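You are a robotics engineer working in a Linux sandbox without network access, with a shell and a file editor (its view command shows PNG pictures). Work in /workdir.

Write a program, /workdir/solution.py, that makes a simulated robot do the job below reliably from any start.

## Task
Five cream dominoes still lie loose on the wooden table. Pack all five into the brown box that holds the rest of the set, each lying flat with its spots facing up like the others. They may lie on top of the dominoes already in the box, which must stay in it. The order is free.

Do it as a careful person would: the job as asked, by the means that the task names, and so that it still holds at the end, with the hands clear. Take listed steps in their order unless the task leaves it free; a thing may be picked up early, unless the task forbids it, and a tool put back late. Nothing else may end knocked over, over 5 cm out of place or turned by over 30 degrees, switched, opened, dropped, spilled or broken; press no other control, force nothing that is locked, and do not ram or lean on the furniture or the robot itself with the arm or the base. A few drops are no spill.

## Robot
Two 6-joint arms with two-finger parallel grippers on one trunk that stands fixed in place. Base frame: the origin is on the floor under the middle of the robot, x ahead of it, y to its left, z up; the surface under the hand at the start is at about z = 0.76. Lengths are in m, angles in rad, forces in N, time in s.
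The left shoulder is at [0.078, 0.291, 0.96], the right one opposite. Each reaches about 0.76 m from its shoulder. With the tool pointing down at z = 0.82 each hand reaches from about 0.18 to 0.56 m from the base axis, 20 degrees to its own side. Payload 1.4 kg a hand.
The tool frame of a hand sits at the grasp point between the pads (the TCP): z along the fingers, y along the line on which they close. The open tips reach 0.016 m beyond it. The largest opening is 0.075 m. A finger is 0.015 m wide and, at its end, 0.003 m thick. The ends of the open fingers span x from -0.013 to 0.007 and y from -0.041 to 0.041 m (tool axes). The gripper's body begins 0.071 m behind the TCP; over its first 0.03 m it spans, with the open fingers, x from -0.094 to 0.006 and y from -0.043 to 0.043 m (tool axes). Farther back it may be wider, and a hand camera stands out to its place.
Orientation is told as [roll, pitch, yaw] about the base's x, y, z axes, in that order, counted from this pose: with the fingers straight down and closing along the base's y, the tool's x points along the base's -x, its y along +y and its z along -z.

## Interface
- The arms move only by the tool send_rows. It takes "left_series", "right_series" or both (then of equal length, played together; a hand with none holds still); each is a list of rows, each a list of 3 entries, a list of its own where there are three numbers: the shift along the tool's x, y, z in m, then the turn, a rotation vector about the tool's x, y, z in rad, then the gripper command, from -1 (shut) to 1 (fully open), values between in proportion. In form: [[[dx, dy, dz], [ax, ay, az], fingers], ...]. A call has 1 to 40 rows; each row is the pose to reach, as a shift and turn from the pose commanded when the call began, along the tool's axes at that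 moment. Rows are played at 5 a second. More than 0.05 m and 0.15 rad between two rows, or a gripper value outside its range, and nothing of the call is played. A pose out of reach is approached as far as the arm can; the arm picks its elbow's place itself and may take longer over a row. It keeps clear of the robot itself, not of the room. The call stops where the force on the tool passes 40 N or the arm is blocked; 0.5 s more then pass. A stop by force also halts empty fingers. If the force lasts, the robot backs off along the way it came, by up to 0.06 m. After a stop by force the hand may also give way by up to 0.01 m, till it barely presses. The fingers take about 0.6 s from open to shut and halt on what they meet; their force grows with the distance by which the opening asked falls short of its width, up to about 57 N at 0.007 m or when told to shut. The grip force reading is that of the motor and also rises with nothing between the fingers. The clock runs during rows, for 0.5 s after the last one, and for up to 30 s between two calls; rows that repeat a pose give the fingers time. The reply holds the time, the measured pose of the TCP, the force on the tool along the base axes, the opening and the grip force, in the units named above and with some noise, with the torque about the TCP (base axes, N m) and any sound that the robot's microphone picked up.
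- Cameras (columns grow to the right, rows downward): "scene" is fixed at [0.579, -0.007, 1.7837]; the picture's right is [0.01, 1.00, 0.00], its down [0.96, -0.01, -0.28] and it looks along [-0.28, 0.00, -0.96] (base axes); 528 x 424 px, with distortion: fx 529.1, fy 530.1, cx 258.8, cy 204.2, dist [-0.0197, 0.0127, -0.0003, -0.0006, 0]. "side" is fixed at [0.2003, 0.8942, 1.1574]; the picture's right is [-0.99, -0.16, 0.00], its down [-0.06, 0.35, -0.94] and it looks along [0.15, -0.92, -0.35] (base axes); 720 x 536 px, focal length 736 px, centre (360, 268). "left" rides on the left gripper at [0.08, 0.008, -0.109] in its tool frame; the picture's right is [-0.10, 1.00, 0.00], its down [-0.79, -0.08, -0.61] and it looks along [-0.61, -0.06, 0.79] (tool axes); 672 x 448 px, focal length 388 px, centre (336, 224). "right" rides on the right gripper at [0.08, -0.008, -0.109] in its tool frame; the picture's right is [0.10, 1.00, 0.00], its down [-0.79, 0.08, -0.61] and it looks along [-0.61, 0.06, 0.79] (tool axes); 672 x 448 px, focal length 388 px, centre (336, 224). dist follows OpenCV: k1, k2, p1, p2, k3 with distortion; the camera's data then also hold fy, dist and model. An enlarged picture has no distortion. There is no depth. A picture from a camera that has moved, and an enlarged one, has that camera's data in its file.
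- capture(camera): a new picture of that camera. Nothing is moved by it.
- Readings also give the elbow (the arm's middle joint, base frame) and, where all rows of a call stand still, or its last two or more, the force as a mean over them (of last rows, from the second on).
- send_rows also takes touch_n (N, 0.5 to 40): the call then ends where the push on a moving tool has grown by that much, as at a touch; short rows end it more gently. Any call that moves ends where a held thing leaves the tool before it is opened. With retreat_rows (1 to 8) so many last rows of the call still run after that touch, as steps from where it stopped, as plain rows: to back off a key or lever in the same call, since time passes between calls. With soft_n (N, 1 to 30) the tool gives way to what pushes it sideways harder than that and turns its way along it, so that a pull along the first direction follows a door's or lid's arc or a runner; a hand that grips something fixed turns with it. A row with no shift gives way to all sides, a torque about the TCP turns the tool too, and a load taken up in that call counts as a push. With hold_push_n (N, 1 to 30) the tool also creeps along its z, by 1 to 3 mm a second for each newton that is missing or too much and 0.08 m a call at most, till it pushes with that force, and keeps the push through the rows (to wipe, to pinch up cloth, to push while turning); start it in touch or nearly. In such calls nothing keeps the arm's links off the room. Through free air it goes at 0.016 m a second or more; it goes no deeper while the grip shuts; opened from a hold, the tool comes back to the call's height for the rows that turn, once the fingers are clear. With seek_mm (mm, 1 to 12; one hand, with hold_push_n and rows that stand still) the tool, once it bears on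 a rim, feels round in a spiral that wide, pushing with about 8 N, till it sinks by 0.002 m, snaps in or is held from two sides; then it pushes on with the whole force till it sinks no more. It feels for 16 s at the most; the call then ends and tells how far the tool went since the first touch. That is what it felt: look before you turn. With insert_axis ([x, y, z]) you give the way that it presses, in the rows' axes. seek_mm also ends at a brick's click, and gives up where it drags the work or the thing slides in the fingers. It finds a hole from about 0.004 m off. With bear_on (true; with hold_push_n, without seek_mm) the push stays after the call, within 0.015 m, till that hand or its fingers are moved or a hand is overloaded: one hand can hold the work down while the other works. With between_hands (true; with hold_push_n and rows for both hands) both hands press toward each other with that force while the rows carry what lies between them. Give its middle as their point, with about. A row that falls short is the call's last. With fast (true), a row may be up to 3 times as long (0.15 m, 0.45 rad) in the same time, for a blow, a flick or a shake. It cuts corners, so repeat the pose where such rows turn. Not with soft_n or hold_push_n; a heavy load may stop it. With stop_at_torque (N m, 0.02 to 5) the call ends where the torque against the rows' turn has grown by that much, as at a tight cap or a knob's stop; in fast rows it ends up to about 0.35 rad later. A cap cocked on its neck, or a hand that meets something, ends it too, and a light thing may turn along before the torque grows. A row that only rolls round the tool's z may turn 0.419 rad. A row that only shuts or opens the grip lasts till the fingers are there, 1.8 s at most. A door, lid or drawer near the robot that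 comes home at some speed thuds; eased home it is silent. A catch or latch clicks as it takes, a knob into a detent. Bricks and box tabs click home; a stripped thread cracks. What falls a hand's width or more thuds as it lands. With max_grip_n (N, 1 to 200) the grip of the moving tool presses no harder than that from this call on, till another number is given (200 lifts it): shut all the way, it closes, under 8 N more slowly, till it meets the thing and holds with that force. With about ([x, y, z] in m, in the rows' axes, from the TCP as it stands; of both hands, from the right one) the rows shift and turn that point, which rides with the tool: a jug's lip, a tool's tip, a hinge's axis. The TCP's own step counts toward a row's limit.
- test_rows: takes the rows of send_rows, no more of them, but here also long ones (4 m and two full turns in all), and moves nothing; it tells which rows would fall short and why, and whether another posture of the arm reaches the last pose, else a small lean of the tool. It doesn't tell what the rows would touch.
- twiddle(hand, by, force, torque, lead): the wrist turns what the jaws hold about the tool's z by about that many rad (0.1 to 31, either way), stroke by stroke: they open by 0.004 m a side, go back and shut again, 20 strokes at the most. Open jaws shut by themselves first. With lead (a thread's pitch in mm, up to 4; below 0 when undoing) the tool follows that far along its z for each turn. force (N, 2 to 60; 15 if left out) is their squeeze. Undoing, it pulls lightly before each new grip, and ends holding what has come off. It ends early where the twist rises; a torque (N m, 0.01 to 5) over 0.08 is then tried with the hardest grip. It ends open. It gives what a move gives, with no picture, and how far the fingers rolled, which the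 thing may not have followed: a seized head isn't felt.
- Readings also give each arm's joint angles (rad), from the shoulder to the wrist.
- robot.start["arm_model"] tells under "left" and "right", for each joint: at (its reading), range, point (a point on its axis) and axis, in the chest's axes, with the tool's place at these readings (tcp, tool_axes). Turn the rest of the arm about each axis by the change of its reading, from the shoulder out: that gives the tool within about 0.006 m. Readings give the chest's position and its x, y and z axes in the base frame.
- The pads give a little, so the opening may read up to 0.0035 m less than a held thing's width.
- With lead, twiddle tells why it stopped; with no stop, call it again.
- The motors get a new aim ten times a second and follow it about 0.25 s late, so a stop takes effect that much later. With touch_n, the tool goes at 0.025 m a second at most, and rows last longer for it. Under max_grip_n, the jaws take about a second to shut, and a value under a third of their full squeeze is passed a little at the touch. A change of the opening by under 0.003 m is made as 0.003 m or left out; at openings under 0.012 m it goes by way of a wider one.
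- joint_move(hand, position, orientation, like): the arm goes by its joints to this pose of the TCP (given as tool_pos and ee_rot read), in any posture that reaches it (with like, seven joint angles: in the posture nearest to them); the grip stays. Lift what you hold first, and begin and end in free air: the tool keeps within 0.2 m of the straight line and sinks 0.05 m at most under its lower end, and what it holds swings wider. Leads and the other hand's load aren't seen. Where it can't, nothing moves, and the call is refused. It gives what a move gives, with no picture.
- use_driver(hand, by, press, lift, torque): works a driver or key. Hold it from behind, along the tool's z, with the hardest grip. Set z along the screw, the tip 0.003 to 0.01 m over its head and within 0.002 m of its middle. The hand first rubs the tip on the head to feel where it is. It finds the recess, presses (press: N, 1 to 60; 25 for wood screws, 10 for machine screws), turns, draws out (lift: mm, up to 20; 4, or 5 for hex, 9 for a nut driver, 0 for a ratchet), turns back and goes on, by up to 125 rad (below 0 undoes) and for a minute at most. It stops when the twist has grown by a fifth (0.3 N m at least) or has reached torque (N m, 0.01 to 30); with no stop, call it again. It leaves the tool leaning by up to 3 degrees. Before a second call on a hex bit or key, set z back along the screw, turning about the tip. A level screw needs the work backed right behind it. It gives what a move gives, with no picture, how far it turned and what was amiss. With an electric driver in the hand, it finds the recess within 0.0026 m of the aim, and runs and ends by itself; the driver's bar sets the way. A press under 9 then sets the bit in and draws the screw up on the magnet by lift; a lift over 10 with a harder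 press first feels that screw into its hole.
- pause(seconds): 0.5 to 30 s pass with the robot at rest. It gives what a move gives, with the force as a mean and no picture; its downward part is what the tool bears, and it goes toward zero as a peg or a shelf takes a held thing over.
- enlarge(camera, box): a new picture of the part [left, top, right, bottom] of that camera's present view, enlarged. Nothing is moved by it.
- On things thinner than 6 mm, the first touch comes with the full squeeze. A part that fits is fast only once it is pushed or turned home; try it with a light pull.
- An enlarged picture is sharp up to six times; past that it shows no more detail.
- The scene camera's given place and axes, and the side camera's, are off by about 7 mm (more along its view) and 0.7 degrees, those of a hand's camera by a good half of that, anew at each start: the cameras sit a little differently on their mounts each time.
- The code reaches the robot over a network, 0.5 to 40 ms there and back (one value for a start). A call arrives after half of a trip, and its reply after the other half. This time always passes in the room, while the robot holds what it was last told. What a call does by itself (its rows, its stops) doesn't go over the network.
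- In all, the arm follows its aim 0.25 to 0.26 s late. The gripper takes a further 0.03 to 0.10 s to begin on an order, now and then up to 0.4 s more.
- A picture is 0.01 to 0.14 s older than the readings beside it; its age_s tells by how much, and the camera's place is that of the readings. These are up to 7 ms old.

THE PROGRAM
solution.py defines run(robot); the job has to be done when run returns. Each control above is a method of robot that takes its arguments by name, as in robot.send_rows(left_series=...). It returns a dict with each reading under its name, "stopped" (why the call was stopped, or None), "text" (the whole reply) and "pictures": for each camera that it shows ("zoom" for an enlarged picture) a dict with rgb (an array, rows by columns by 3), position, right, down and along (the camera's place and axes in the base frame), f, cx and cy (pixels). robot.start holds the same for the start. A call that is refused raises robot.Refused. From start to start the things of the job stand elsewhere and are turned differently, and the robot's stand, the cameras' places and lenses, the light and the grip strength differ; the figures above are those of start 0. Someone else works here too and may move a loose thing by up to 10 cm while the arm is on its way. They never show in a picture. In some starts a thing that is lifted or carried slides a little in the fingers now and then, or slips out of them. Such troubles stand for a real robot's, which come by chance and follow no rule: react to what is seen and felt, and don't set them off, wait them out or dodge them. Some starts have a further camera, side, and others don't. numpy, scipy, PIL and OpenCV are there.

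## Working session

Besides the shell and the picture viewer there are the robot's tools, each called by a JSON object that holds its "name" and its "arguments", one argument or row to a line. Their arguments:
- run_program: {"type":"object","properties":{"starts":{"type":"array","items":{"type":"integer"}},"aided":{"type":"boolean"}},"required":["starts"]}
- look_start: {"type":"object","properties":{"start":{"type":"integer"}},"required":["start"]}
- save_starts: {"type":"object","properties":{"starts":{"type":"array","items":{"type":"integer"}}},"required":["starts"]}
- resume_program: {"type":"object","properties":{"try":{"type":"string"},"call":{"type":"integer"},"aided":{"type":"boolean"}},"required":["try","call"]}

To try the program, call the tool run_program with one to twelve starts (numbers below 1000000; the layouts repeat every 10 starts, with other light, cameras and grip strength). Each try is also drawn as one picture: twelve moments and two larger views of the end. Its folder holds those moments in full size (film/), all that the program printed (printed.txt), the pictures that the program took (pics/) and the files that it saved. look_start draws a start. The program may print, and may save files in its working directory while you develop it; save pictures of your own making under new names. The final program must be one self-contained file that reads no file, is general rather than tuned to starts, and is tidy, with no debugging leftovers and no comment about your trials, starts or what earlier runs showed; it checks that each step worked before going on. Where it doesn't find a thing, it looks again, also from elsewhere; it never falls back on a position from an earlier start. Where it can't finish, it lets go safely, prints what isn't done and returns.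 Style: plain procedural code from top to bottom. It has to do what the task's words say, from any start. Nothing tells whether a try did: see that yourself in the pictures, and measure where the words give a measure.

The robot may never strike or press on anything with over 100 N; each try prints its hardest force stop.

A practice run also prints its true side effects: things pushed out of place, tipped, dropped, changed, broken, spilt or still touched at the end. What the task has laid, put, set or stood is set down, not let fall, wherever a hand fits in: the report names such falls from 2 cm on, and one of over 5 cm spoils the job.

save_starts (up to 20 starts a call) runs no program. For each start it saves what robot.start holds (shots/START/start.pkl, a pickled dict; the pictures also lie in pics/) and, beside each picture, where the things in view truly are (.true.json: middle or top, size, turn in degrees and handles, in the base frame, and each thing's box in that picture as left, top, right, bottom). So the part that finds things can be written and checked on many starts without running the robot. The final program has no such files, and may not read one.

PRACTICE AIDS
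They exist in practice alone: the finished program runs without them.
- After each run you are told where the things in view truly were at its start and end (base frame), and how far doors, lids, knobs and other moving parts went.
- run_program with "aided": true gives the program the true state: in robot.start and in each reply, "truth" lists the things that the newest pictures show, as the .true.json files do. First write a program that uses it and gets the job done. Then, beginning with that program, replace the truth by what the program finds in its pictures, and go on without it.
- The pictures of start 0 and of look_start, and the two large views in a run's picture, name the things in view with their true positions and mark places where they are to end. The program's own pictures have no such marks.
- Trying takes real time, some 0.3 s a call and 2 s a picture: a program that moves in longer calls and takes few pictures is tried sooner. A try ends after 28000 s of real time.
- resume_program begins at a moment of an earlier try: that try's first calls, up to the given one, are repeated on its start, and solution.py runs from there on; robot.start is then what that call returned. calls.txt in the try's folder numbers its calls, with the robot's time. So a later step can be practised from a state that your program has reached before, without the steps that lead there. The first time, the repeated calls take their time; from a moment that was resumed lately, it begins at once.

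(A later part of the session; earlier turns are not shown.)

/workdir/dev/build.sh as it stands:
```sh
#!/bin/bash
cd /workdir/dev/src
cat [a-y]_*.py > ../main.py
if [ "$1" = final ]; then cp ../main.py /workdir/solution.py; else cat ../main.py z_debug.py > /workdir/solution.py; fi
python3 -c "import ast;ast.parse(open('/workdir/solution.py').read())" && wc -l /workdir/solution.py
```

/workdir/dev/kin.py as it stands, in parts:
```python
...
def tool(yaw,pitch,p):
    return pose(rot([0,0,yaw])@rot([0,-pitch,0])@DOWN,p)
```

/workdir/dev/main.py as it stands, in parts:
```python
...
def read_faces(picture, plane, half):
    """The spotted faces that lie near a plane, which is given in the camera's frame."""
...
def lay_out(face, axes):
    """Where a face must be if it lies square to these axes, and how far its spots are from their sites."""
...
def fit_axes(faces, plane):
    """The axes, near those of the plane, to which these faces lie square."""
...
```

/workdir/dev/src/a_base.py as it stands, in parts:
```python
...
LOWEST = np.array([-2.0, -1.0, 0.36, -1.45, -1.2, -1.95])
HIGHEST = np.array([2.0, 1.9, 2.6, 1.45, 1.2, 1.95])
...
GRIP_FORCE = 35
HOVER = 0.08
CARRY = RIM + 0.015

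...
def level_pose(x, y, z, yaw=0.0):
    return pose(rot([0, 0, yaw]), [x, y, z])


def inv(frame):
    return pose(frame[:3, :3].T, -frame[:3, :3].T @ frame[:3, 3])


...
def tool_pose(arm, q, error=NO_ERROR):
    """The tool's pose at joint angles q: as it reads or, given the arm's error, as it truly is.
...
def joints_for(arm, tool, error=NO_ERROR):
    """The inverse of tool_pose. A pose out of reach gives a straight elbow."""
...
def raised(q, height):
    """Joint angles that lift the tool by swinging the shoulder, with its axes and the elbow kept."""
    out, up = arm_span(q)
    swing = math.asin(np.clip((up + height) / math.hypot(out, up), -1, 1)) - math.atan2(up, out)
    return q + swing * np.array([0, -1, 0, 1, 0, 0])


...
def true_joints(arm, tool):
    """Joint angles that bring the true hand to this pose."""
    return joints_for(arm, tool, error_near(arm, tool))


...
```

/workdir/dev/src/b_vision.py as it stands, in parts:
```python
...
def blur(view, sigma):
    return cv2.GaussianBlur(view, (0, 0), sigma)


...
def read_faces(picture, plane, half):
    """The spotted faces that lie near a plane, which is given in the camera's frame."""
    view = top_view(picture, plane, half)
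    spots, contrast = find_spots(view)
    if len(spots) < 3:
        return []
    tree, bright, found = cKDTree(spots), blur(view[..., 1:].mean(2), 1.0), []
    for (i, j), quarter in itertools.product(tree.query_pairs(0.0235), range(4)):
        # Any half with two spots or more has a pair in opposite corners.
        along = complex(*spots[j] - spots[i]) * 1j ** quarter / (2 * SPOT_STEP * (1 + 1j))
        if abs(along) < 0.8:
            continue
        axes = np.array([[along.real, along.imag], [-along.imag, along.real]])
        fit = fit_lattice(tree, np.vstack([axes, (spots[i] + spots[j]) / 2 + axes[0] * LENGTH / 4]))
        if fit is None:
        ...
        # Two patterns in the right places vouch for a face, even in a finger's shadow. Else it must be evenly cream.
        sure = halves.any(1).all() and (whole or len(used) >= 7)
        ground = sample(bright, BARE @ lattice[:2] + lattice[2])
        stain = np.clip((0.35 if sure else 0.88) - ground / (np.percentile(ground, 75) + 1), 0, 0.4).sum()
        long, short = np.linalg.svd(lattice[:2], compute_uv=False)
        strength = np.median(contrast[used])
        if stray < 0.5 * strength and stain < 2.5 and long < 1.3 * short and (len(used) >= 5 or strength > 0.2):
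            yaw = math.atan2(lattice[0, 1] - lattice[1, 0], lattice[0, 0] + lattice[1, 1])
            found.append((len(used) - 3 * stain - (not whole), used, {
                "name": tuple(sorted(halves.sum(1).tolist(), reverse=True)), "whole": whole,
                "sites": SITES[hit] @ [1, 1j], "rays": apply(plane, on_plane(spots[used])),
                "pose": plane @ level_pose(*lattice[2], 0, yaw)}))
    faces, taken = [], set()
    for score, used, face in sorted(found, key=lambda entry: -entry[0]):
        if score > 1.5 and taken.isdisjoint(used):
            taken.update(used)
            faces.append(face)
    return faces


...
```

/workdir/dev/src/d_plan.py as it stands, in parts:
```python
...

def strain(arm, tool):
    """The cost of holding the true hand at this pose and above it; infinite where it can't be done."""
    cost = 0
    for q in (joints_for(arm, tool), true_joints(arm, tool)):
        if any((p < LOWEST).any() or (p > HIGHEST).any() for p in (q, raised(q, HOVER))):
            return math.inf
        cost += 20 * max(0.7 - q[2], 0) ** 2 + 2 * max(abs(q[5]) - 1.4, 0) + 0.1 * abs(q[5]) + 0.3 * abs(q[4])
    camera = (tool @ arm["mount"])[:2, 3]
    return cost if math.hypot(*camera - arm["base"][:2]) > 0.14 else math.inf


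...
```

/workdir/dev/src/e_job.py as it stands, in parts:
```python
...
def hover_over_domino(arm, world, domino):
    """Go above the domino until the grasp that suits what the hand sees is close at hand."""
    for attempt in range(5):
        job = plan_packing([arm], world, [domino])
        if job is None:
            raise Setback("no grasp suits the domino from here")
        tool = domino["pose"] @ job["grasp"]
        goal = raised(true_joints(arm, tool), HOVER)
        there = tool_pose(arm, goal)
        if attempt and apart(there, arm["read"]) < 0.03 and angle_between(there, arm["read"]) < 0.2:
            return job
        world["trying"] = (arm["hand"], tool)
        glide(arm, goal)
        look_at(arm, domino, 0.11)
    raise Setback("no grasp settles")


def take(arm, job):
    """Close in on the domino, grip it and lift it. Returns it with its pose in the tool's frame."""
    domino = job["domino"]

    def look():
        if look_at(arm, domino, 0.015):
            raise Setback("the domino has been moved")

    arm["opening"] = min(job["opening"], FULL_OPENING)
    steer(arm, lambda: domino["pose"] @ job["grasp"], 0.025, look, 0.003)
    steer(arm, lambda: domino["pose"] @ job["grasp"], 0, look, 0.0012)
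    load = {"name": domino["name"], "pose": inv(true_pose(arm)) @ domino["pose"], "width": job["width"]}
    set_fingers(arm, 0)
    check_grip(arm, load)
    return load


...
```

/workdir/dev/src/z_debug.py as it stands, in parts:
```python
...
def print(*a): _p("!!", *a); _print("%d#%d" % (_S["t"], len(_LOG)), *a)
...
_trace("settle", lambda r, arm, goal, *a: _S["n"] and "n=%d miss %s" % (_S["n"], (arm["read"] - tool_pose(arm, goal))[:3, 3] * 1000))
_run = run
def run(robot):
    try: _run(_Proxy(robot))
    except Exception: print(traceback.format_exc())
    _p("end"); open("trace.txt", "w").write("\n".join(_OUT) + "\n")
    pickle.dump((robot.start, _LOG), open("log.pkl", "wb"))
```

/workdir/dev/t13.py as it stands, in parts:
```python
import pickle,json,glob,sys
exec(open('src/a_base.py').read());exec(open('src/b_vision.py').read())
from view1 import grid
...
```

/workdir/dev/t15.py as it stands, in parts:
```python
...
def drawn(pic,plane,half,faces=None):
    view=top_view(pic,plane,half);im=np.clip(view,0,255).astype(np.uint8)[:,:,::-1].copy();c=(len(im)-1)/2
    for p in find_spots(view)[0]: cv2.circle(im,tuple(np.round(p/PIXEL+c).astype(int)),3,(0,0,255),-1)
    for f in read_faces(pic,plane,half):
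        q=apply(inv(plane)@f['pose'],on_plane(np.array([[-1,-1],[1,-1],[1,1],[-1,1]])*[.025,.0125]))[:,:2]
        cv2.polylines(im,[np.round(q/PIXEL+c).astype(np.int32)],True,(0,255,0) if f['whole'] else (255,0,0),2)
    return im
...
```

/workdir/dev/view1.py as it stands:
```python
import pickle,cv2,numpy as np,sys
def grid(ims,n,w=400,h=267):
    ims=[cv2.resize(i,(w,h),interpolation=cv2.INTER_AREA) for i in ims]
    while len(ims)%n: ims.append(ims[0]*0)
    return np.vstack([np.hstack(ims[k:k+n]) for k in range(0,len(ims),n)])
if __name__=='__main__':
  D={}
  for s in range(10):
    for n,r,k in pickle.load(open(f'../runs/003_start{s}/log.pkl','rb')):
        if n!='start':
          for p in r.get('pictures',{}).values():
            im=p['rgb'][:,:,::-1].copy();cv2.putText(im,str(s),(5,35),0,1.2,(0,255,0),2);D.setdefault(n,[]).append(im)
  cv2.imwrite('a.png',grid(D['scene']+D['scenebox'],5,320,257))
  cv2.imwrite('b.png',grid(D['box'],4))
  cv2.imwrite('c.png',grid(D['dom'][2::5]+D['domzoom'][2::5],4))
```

View /workdir/dev/a.png

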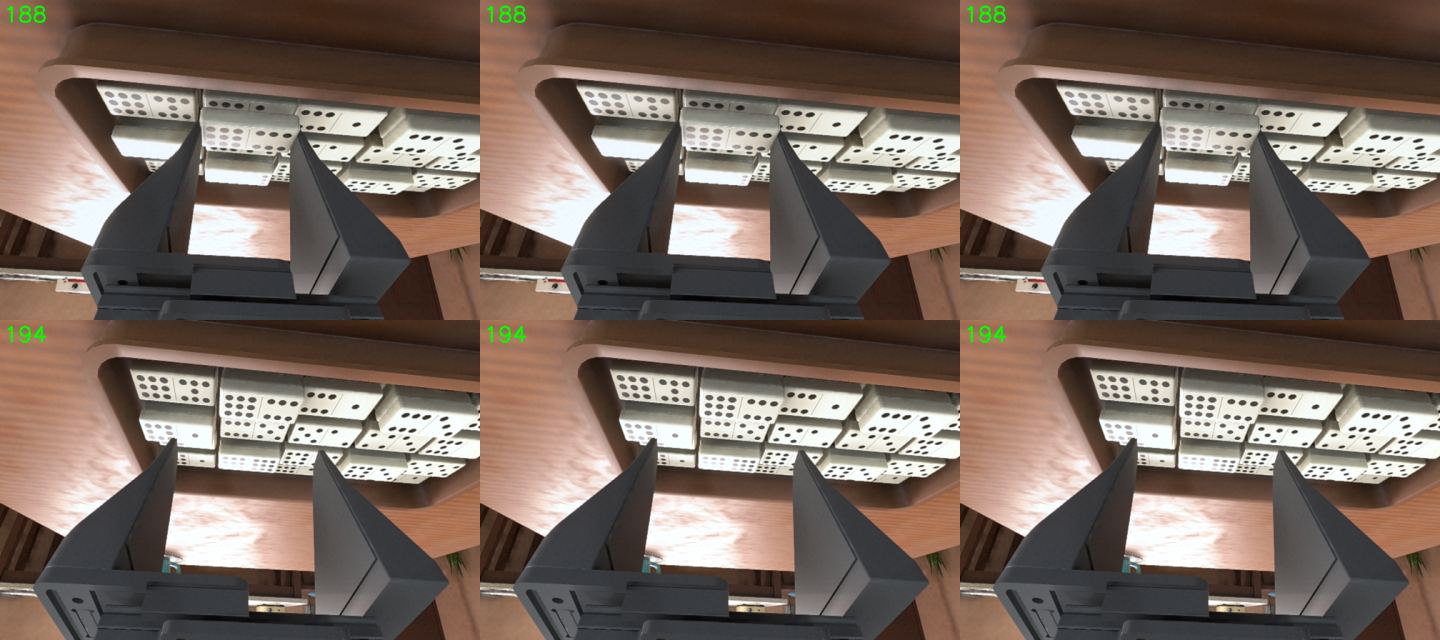

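```bash
cd /workdir/dev; cat > replay.py <<'E'
import pickle,sys,importlib.util,numpy as np
class Refused(Exception): pass
class Diverged(Exception): pass
class Mock:
    Refused=Refused
    def __init__(s,run): s.start,s.L=pickle.load(open(f'/workdir/runs/{run}/log.pkl','rb'))[:2];s.k=0
    def __getattr__(s,n):
        def g(**k):
            if s.k>=len(s.L) or s.L[s.k][0]!=n: raise Diverged(s.k)
            r=s.L[s.k][2];s.k+=1
            if isinstance(r,str): raise Refused(r)
            return r
        return g
def load(path='/workdir/dev/main.py'):
    sp=importlib.util.spec_from_file_location('m',path);m=importlib.util.module_from_spec(sp);sp.loader.exec_module(m);return m
if __name__=='__main__':
  for run in sys.argv[1:]:
    m=load();r=Mock(run);rec=[];f=m.read_faces
    def rf(p,plane,half):
        rec.append((r.k,sys._getframe(1).f_code.co_name,plane,half));return f(p,plane,half)
    m.read_faces=rf
    try: m.run(r)
    except Diverged as e: print('diverged',e)
    pickle.dump(rec,open(f'/workdir/runs/{run}/reads.pkl','wb'))
E
(python3 replay.py 008_start0 008_start2 & python3 replay.py 008_start5 008_start8; wait)
cat > t16.py <<'E'
import pickle,sys,collections
from main import *
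from t15 import drawn,grid
np.set_printoptions(precision=2,suppress=True,linewidth=200)
D=collections.defaultdict(list);ims=[]
for run in ('008_start2','008_start5','008_start8'):
    st,L=pickle.load(open(f'../runs/{run}/log.pkl','rb'))
    for k,who,plane,half in pickle.load(open(f'../runs/{run}/reads.pkl','rb')):
        pic=list(L[k-1][2]['pictures'].values())[0]
        F=read_faces(pic,plane,half)
        for f in F:
            if f['whole']:
                ax=fit_axes([f],plane);mis=np.sqrt(np.mean(np.abs(lay_out(f,ax)[1])**2))*1000
                D[who].append(mis)
                if who=='look_in_box' and mis>0.13: print(run[-1],k,f['name'],'%.2f'%mis,end='; ')
        if (run[-1],k) in (('2',194),('5',165),('8',124)) or (who=='faces_around' and half>0.1 and k<20): ims.append(drawn(pic,plane,half))
print()
for w in D: print(w,len(D[w]),np.percentile(D[w],[10,50,80,90,95,99,100]))
cv2.imwrite('a.png',grid(ims,3,500,500))
E
python3 t16.py
```

```text
All five dominoes are packed.
Setback: the domino does not show flat in the box
Not done: only 4 of 5 dominoes are seen packed.
Setback: the domino is not where it was
Setback: the domino does not show flat in the box
All five dominoes are packed.
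Setback: the domino is not where it was
Not done: only 4 of 5 dominoes are seen packed.
2 38 (7, 3) 0.56; 2 38 (4, 2) 0.40; 2 40 (7, 6) 0.13; 2 40 (7, 0) 0.15; 2 89 (4, 2) 0.36; 2 99 (8, 4) 0.17; 2 124 (3, 2) 0.34; 2 128 (2, 2) 0.14; 2 134 (6, 6) 0.13; 2 182 (2, 2) 0.26; 2 188 (2, 2) 0.33; 2 194 (9, 6) 0.47; 5 32 (4, 2) 0.38; 5 32 (3, 0) 0.13; 5 124 (8, 2) 0.39; 5 124 (4, 2) 0.38; 5 126 (8, 2) 0.40; 5 126 (4, 2) 0.36; 5 131 (8, 2) 0.47; 5 131 (8, 2) 0.39; 5 134 (8, 1) 0.27; 5 160 (9, 3) 0.18; 5 160 (3, 0) 0.16; 5 165 (9, 6) 0.41; 5 204 (6, 5) 0.17; 5 204 (3, 2) 0.95; 8 46 (5, 1) 0.16; 8 77 (3, 2) 1.10; 8 84 (8, 5) 0.17; 8 115 (8, 5) 0.14; 8 147 (2, 2) 0.93; 8 173 (3, 3) 0.27; 8 173 (3, 2) 0.41; 8 182 (3, 2) 0.26; 
faces_around 524 [0.05 0.07 0.09 0.1  0.1  0.12 0.53]
look_in_box 385 [0.05 0.07 0.08 0.11 0.27 0.48 1.1 ]
look_at 51 [0.06 0.07 0.08 0.08 0.08 0.1  0.11]
look_at_held 54 [0.06 0.07 0.08 0.08 0.09 0.11 0.13]
```

View /workdir/dev/a.png

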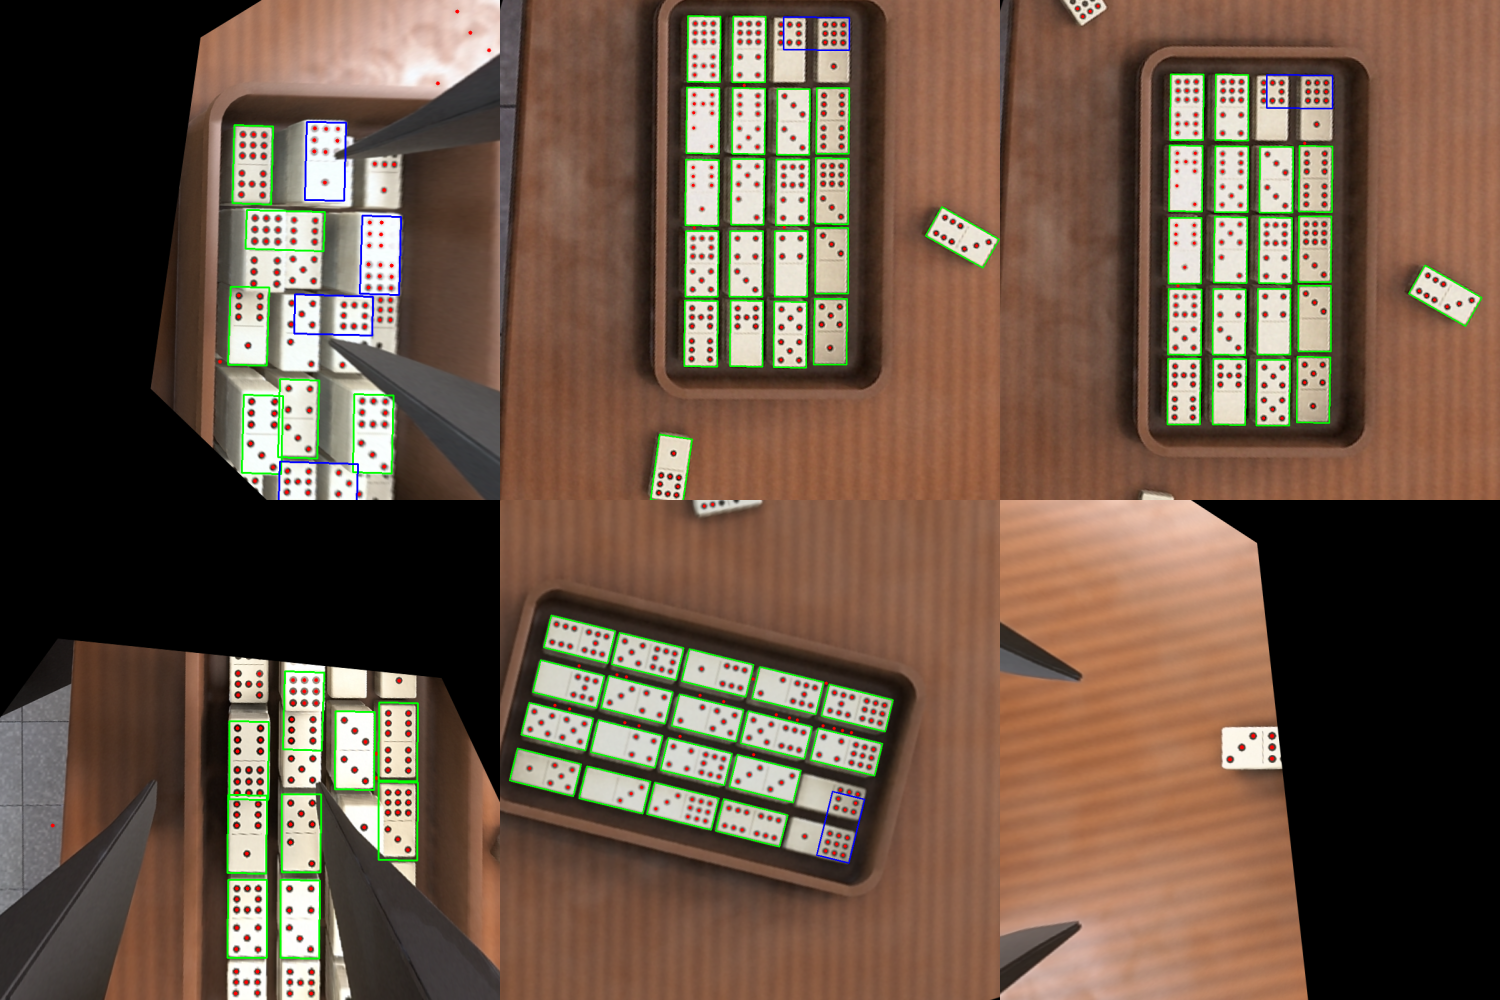

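```bash
cd /workdir/dev/src; python3 - <<'E'
s=open('b_vision.py').read()
s=s.replace("found.append((len(used) - 3 * stain - (not whole), used, {","found.append((len(used) - 3 * stain - 3 * (not whole), used, {")
s=s.replace('''        if score > 1.5 and taken.isdisjoint(used):
            taken.update(used)
            faces.append(face)
''','''        if score > 1.5 and taken.isdisjoint(used) and np.std(lay_out(face, fit_axes([face], plane))[1]) < 0.0002:
            taken.update(used)
            faces.append(face)
''')
s=s.replace('''    faces, taken = [], set()
    for score, used, face in sorted(found, key=lambda entry: -entry[0]):''','''    faces, taken = [], set()
    for score, used, face in sorted(found.values(), key=lambda entry: -entry[0]):''')
s=s.replace("found.append((len(used) - 3 * stain - 3 * (not whole), used, {","found[frozenset(used), *np.round(lattice[2] / 0.004)] = (len(used) - 3 * stain - 3 * (not whole), used, {")
s=s.replace('''"pose": plane @ level_pose(*lattice[2], 0, yaw)}))''','''"pose": plane @ level_pose(*lattice[2], 0, yaw)})''')
s=s.replace("blur(view[..., 1:].mean(2), 1.0), []","blur(view[..., 1:].mean(2), 1.0), {}")
open('b_vision.py','w').write(s)

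s=open('d_plan.py').read()
s=s.replace('''def strain(arm, tool):''','''def hover_pose(arm, tool):
    """A tool pose above this one, from which the camera has the place well in view."""
    hover = tool_pose(arm, raised(joints_for(arm, tool), HOVER))
    back = np.r_[tool[:2, 0], 0]
    hover[:3, 3] += back * max((inv(hover) @ tool)[0, 3] + 0.01, 0) / (back @ back)
    return hover


def strain(arm, tool):''')
s=s.replace('''for p in (q, raised(q, HOVER))):''','''for p in (q, raised(q, NEAR))):''')
s=s.replace('''    camera = (tool @ arm["mount"])[:2, 3]
    return cost if''','''    hover = hover_pose(arm, tool)
    q, camera = true_joints(arm, hover), (hover @ arm["mount"])[:2, 3]
    if (q < LOWEST).any() or (q > HIGHEST).any():
        return math.inf
    return cost if''').replace('arm["base"][:2]) > 0.14 else','arm["base"][:2]) > 0.11 else')
open('d_plan.py','w').write(s)

s=open('a_base.py').read()
s=s.replace("HOVER = 0.08\n","HOVER, NEAR = 0.08, 0.038\n")
open('a_base.py','w').write(s)
s=open('e_job.py').read()
s=s.replace("goal = raised(true_joints(arm, tool), HOVER)","goal = true_joints(arm, hover_pose(arm, tool))")
s=s.replace('job["grasp"], 0.025, look, 0.003)','job["grasp"], NEAR, look, 0.003)')
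open('e_job.py','w').write(s)
s=open('z_debug.py').read()
s=s.replace('''_run = run
''','''_READS = []; _rf = read_faces
def read_faces(p, plane, half):
    import sys; _READS.append((len(_LOG), sys._getframe(1).f_code.co_name, plane, half)); return _rf(p, plane, half)
_run = run
''').replace('''open("log.pkl", "wb"))''','''open("log.pkl", "wb")); pickle.dump(_READS, open("reads.pkl", "wb"))''')
open('z_debug.py','w').write(s)
E
../build.sh; cd ..; python3 t16.py; df -h /workdir | tail -1; du -sh ../runs/008_start0
```

```text
1116 /workdir/solution.py
2 40 (7, 6) 0.13; 2 40 (7, 0) 0.15; 2 99 (8, 4) 0.17; 2 134 (6, 6) 0.13; 5 32 (3, 0) 0.13; 5 160 (9, 3) 0.18; 5 160 (3, 0) 0.16; 5 204 (6, 5) 0.17; 8 46 (5, 1) 0.16; 8 84 (8, 5) 0.17; 8 115 (8, 5) 0.14; 
faces_around 589 [0.05 0.07 0.09 0.1  0.1  0.12 0.12]
look_in_box 416 [0.05 0.07 0.08 0.09 0.11 0.16 0.18]
look_at 51 [0.06 0.07 0.08 0.08 0.08 0.1  0.11]
look_at_held 54 [0.06 0.07 0.08 0.08 0.09 0.11 0.13]
/dev/vda        252G  2.7G   79G   4% /
84M	../runs/008_start0
```

{"name": "run_program", "arguments": {
  "starts": [1,3,4,6,7,9,10,12]
}}

```text
start 1: the program ran to its end; ended at 347 s after 214 calls; force stops 0; side effects: none; picture: runs/009_start1/film.png
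truly, at the start (base frame, m): double nine domino middle [0.286, -0.291, 0.765], turned 75.0 degrees; domino box top [0.348, 0.048, 0.764], turned 41.0 degrees; nine six domino middle [0.413, -0.304, 0.765], turned 108.0 degrees; six three domino middle [0.6, -0.02, 0.765], turned 161.0 degrees; eight three domino middle [0.41, 0.404, 0.765], turned -59.0 degrees; eight one domino middle [0.331, 0.393, 0.765], turned 144.0 degrees; seven six domino middle [0.301, -0.061, 0.779], turned 41.0 degrees; nine two domino middle [0.3, -0.061, 0.769], turned 41.0 degrees; seven blank domino middle [0.278, -0.035, 0.779], turned 41.0 degrees; eight five domino middle [0.341, -0.026, 0.779], turned 41.0 degrees; four two domino middle [0.278, -0.036, 0.769], turned 41.0 degrees; double four domino middle [0.341, -0.026, 0.769], turned 41.0 degrees; four three domino middle [0.318, -0.001, 0.779], turned 41.0 degrees; double five domino middle [0.256, -0.011, 0.779], turned 41.0 degrees; eight two domino middle [0.318, -0.001, 0.769], turned 41.0 degrees; double one domino middle [0.255, -0.01, 0.769], turned 41.0 degrees
truly, at the end (base frame, m): double nine domino middle [0.319, -0.001, 0.789], turned 41.0 degrees; domino box top [0.348, 0.048, 0.764], turned 41.0 degrees; nine six domino middle [0.255, -0.009, 0.789], turned -139.0 degrees; six three domino middle [0.388, 0.084, 0.789], turned 131.0 degrees; eight three domino middle [0.337, 0.062, 0.789], turned 41.0 degrees; eight one domino middle [0.44, 0.107, 0.789], turned -139.0 degrees
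58#34 Setback: the domino is not where it was
260#162 Setback: the domino is not where it was
283#172 Setback: the domino is not where it was
346#214 All five dominoes are packed.

start 3: the program ran to its end; ended at 229 s after 152 calls; force stops 0; side effects: none; picture: runs/009_start3/film.png
truly, at the start (base frame, m): double nine domino middle [0.383, -0.364, 0.765], turned 163.0 degrees; domino box top [0.404, -0.019, 0.764], turned -51.0 degrees; nine six domino middle [0.476, -0.345, 0.765], turned -17.0 degrees; six three domino middle [0.656, -0.008, 0.765], turned -8.0 degrees; eight three domino middle [0.374, 0.312, 0.765], turned 92.0 degrees; eight one domino middle [0.289, 0.297, 0.765], turned 8.0 degrees; double five domino middle [0.349, 0.075, 0.779], turned -51.0 degrees; five one domino middle [0.375, 0.097, 0.769], turned -51.0 degrees; double one domino middle [0.349, 0.076, 0.769], turned -51.0 degrees; seven blank domino middle [0.323, 0.054, 0.779], turned -51.0 degrees; four two domino middle [0.323, 0.054, 0.769], turned -51.0 degrees; four blank domino middle [0.383, 0.034, 0.779], turned -51.0 degrees; three blank domino middle [0.41, 0.055, 0.769], turned -51.0 degrees; five four domino middle [0.383, 0.033, 0.769], turned -51.0 degrees; seven six domino middle [0.296, 0.032, 0.779], turned -51.0 degrees; four three domino middle [0.356, 0.012, 0.779], turned -51.0 degrees
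truly, at the end (base frame, m): double nine domino middle [0.451, -0.049, 0.789], turned 129.0 degrees; domino box top [0.404, -0.019, 0.764], turned -51.0 degrees; nine six domino middle [0.458, -0.116, 0.789], turned -51.0 degrees; six three domino middle [0.656, -0.008, 0.765], turned -8.0 degrees; eight three domino middle [0.323, 0.053, 0.789], turned -51.0 degrees; eight one domino middle [0.382, 0.034, 0.789], turned -51.0 degrees
55#33 Setback: the domino is not where it was
229#152 Not done: only 4 of 5 dominoes are seen packed.

start 4: the program ran to its end; ended at 404 s after 269 calls; force stops 0; side effects: none; picture: runs/009_start4/film.png
truly, at the start (base frame, m): double nine domino middle [0.417, -0.194, 0.765], turned -116.0 degrees; domino box top [0.415, 0.048, 0.764], turned 57.0 degrees; nine six domino middle [0.563, -0.281, 0.765], turned 25.0 degrees; six three domino middle [0.65, -0.131, 0.765], turned 174.0 degrees; eight three domino middle [0.453, 0.317, 0.765], turned 119.0 degrees; eight one domino middle [0.352, 0.371, 0.765], turned -113.0 degrees; double six domino middle [0.401, 0.121, 0.769], turned 57.0 degrees; nine one domino middle [0.43, 0.167, 0.769], turned 57.0 degrees; double three domino middle [0.43, 0.103, 0.779], turned 57.0 degrees; nine three domino middle [0.372, 0.076, 0.769], turned 57.0 degrees; five three domino middle [0.43, 0.102, 0.769], turned 57.0 degrees; eight four domino middle [0.401, 0.058, 0.779], turned 57.0 degrees; eight blank domino middle [0.459, 0.148, 0.769], turned 57.0 degrees; six five domino middle [0.458, 0.084, 0.779], turned 57.0 degrees; two one domino middle [0.401, 0.057, 0.769], turned 57.0 degrees; nine four domino middle [0.488, 0.13, 0.779], turned 57.0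 degrees
truly, at the end (base frame, m): double nine domino middle [0.37, 0.011, 0.789], turned -123.0 degrees; domino box top [0.415, 0.048, 0.764], turned 57.0 degrees; nine six domino middle [0.371, -0.051, 0.789], turned 57.0 degrees; six three domino middle [0.65, -0.131, 0.765], turned 174.0 degrees; eight three domino middle [0.427, -0.027, 0.789], turned 57.0 degrees; eight one domino middle [0.431, 0.102, 0.789], turned -123.0 degrees
249#170 Setback: the domino is not where it was
277#187 Setback: the domino is not where it was
304#204 Setback: the domino is not where it was
334#223 Setback: the domino is not where it was
363#243 Setback: the domino is not where it was
392#261 Setback: the domino is not where it was
402#269 Not done: only 4 of 5 dominoes are seen packed.

start 6: the program ran to its end; ended at 371 s after 226 calls; force stops 0; side effects: none; picture: runs/009_start6/film.png
truly, at the start (base frame, m): double nine domino middle [0.272, -0.285, 0.765], turned -104.0 degrees; domino box top [0.432, -0.024, 0.764], turned 73.0 degrees; nine six domino middle [0.438, -0.285, 0.765], turned 158.0 degrees; six three domino middle [0.598, -0.09, 0.765], turned 7.0 degrees; eight three domino middle [0.49, 0.248, 0.765], turned 10.0 degrees; eight one domino middle [0.269, 0.323, 0.765], turned 11.0 degrees; double five domino middle [0.385, -0.122, 0.779], turned 73.0 degrees; five one domino middle [0.351, -0.112, 0.769], turned 73.0 degrees; double one domino middle [0.384, -0.122, 0.769], turned 73.0 degrees; four blank domino middle [0.4, -0.071, 0.779], turned 73.0 degrees; seven blank domino middle [0.417, -0.132, 0.779], turned 73.0 degrees; three blank domino middle [0.367, -0.06, 0.769], turned 73.0 degrees; nine one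 domino middle [0.414, 0.094, 0.769], turned 73.0 degrees; five four domino middle [0.4, -0.07, 0.769], turned 73.0 degrees; four two domino middle [0.417, -0.132, 0.769], turned 73.0 degrees; four three domino middle [0.433, -0.081, 0.779], turned 73.0 degrees
truly, at the end (base frame, m): double nine domino middle [0.417, -0.133, 0.789], turned -107.0 degrees; domino box top [0.432, -0.024, 0.764], turned 73.0 degrees; nine six domino middle [0.401, -0.069, 0.789], turned -107.0 degrees; six three domino middle [0.598, -0.09, 0.765], turned 7.0 degrees; eight three domino middle [0.429, 0.031, 0.789], turned -107.0 degrees; eight one domino middle [0.463, 0.023, 0.789], turned 73.0 degrees
209#134 Setback: the domino is not where it was
273#169 Setback: the domino is not where it was
300#187 Setback: the domino is not where it was
319#196 Setback: the domino is not where it was
345#213 Setback: the domino is not where it was
362#220 Setback: the domino is not where it was
370#226 Not done: only 4 of 5 dominoes are seen packed.

start 7: the program ran to its end; ended at 265 s after 181 calls; force stops 0; side effects: none; picture: runs/009_start7/film.png
truly, at the start (base frame, m): double nine domino middle [0.289, -0.164, 0.765], turned -3.0 degrees; domino box top [0.351, 0.069, 0.764], turned -148.0 degrees; nine six domino middle [0.496, -0.177, 0.765], turned 54.0 degrees; six three domino middle [0.593, 0.097, 0.765], turned 131.0 degrees; eight three domino middle [0.367, 0.274, 0.765], turned -2.0 degrees; eight one domino middle [0.384, 0.366, 0.765], turned 155.0 degrees; nine one domino middle [0.286, -0.032, 0.769], turned -148.0 degrees; eight blank domino middle [0.269, -0.003, 0.769], turned -148.0 degrees; nine four domino middle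 [0.25, 0.026, 0.779], turned -148.0 degrees; double three domino middle [0.315, 0.026, 0.779], turned -148.0 degrees; six one domino middle [0.324, 0.113, 0.779], turned -148.0 degrees; double six domino middle [0.332, -0.003, 0.769], turned -148.0 degrees; eight six domino middle [0.25, 0.026, 0.769], turned -148.0 degrees; eight five domino middle [0.37, 0.141, 0.779], turned -148.0 degrees; seven two domino middle [0.278, 0.084, 0.779], turned -148.0 degrees; five three domino middle [0.314, 0.026, 0.769], turned -148.0 degrees
truly, at the end (base frame, m): double nine domino middle [0.315, 0.026, 0.789], turned 32.0 degrees; domino box top [0.351, 0.069, 0.764], turned -148.0 degrees; nine six domino middle [0.341, 0.083, 0.789], turned 32.0 degrees; six three domino middle [0.416, 0.17, 0.789], turned -148.0 degrees; eight three domino middle [0.451, 0.11, 0.789], turned 32.0 degrees; eight one domino middle [0.247, 0.025, 0.789], turned -148.0 degrees
264#181 Not done: only 4 of 5 dominoes are seen packed.

start 9: the program ran to its end; ended at 289 s after 207 calls; force stops 0; side effects: none; picture: runs/009_start9/film.png
truly, at the start (base frame, m): double nine domino middle [0.336, -0.395, 0.765], turned 156.0 degrees; domino box top [0.386, 0.016, 0.764], turned 11.0 degrees; nine six domino middle [0.328, -0.303, 0.765], turned 6.0 degrees; six three domino middle [0.532, -0.18, 0.765], turned -67.0 degrees; eight three domino middle [0.519, 0.2, 0.765], turned -136.0 degrees; eight one domino middle [0.24, 0.226, 0.765], turned -122.0 degrees; double five domino middle [0.277, 0.011, 0.779], turned 11.0 degrees; five one domino middle [0.27, 0.045, 0.769], turned 11.0 degrees; four blank domino middle [0.33, 0.022, 0.779], turned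 11.0 degrees; double one domino middle [0.277, 0.012, 0.769], turned 11.0 degrees; seven blank domino middle [0.284, -0.022, 0.779], turned 11.0 degrees; three blank domino middle [0.323, 0.056, 0.769], turned 11.0 degrees; five four domino middle [0.33, 0.022, 0.769], turned 11.0 degrees; four three domino middle [0.336, -0.012, 0.779], turned 11.0 degrees; four two domino middle [0.284, -0.022, 0.769], turned 11.0 degrees; seven six domino middle [0.291, -0.055, 0.779], turned 11.0 degrees
truly, at the end (base frame, m): double nine domino middle [0.275, 0.01, 0.789], turned -169.0 degrees; domino box top [0.386, 0.016, 0.764], turned 11.0 degrees; nine six domino middle [0.337, -0.012, 0.789], turned 11.0 degrees; six three domino middle [0.292, -0.054, 0.789], turned 12.0 degrees; eight three domino middle [0.434, 0.044, 0.789], turned -169.0 degrees; eight one domino middle [0.357, 0.028, 0.789], turned -168.0 degrees
151#105 Setback: the domino is not where it was
288#207 All five dominoes are packed.

start 10: the program ran to its end; ended at 305 s after 194 calls; force stops 0; side effects: none; picture: runs/009_start10/film.png
truly, at the start (base frame, m): double nine domino middle [0.292, -0.307, 0.765], turned -77.0 degrees; domino box top [0.369, 0.031, 0.764], turned -80.0 degrees; nine six domino middle [0.521, -0.163, 0.765], turned -122.0 degrees; six three domino middle [0.536, 0.132, 0.765], turned 149.0 degrees; eight three domino middle [0.413, 0.37, 0.765], turned -47.0 degrees; eight one domino middle [0.351, 0.235, 0.765], turned 89.0 degrees; nine seven domino middle [0.337, -0.084, 0.779], turned -80.0 degrees; nine four domino middle [0.371, -0.078, 0.779], turned -80.0 degrees; double seven domino middle [0.337, -0.084, 0.769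], turned -80.0 degrees; seven two domino middle [0.328, -0.031, 0.779], turned -80.0 degrees; eight six domino middle [0.37, -0.079, 0.769], turned -80.0 degrees; six five domino middle [0.362, -0.025, 0.779], turned -80.0 degrees; nine eight domino middle [0.328, -0.03, 0.769], turned -80.0 degrees; nine five domino middle [0.361, -0.025, 0.769], turned -80.0 degrees; eight blank domino middle [0.404, -0.072, 0.769], turned -80.0 degrees; double three domino middle [0.395, -0.019, 0.779], turned -80.0 degrees
truly, at the end (base frame, m): double nine domino middle [0.368, -0.078, 0.789], turned 100.0 degrees; domino box top [0.369, 0.031, 0.764], turned -80.0 degrees; nine six domino middle [0.352, 0.028, 0.789], turned -80.0 degrees; six three domino middle [0.377, 0.086, 0.789], turned 100.0 degrees; eight three domino middle [0.394, -0.02, 0.789], turned -81.0 degrees; eight one domino middle [0.332, 0.134, 0.789], turned 100.0 degrees
103#63 Setback: the domino is not where it was
304#194 All five dominoes are packed.

start 12: the program ran to its end; ended at 316 s after 226 calls; force stops 0; side effects: none; picture: runs/009_start12/film.png
truly, at the start (base frame, m): double nine domino middle [0.321, -0.281, 0.765], turned 63.0 degrees; domino box top [0.404, 0.083, 0.764], turned -88.0 degrees; nine six domino middle [0.582, -0.114, 0.765], turned -51.0 degrees; six three domino middle [0.573, 0.089, 0.765], turned -125.0 degrees; eight three domino middle [0.504, 0.277, 0.765], turned -40.0 degrees; eight one domino middle [0.314, 0.431, 0.765], turned -23.0 degrees; seven six domino middle [0.349, 0.189, 0.779], turned -88.0 degrees; seven blank domino middle [0.384, 0.19, 0.779], turned -88.0 degrees; nine two domino middle [0.349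, 0.189, 0.769], turned -88.0 degrees; eight five domino middle [0.351, 0.136, 0.779], turned -88.0 degrees; four two domino middle [0.383, 0.19, 0.769], turned -88.0 degrees; double five domino middle [0.417, 0.192, 0.779], turned -88.0 degrees; nine seven domino middle [0.357, -0.027, 0.779], turned -88.0 degrees; four three domino middle [0.385, 0.137, 0.779], turned -88.0 degrees; double four domino middle [0.351, 0.135, 0.769], turned -88.0 degrees; double one domino middle [0.418, 0.192, 0.769], turned -88.0 degrees
truly, at the end (base frame, m): double nine domino middle [0.389, -0.026, 0.789], turned 92.0 degrees; domino box top [0.404, 0.083, 0.764], turned -88.0 degrees; nine six domino middle [0.386, 0.082, 0.789], turned -88.0 degrees; six three domino middle [0.351, 0.136, 0.789], turned -88.0 degrees; eight three domino middle [0.42, 0.137, 0.789], turned -88.0 degrees; eight one domino middle [0.422, 0.029, 0.789], turned -88.0 degrees; seven six domino middle [0.349, 0.189, 0.779], turned -88.0 degrees; nine two domino middle [0.349, 0.189, 0.769], turned -88.0 degrees; seven blank domino middle [0.384, 0.19, 0.779], turned -88.0 degrees; four two domino middle [0.383, 0.19, 0.769], turned -88.0 degrees
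111#73 Setback: the domino is not where it was
314#226 All five dominoes are packed.
```

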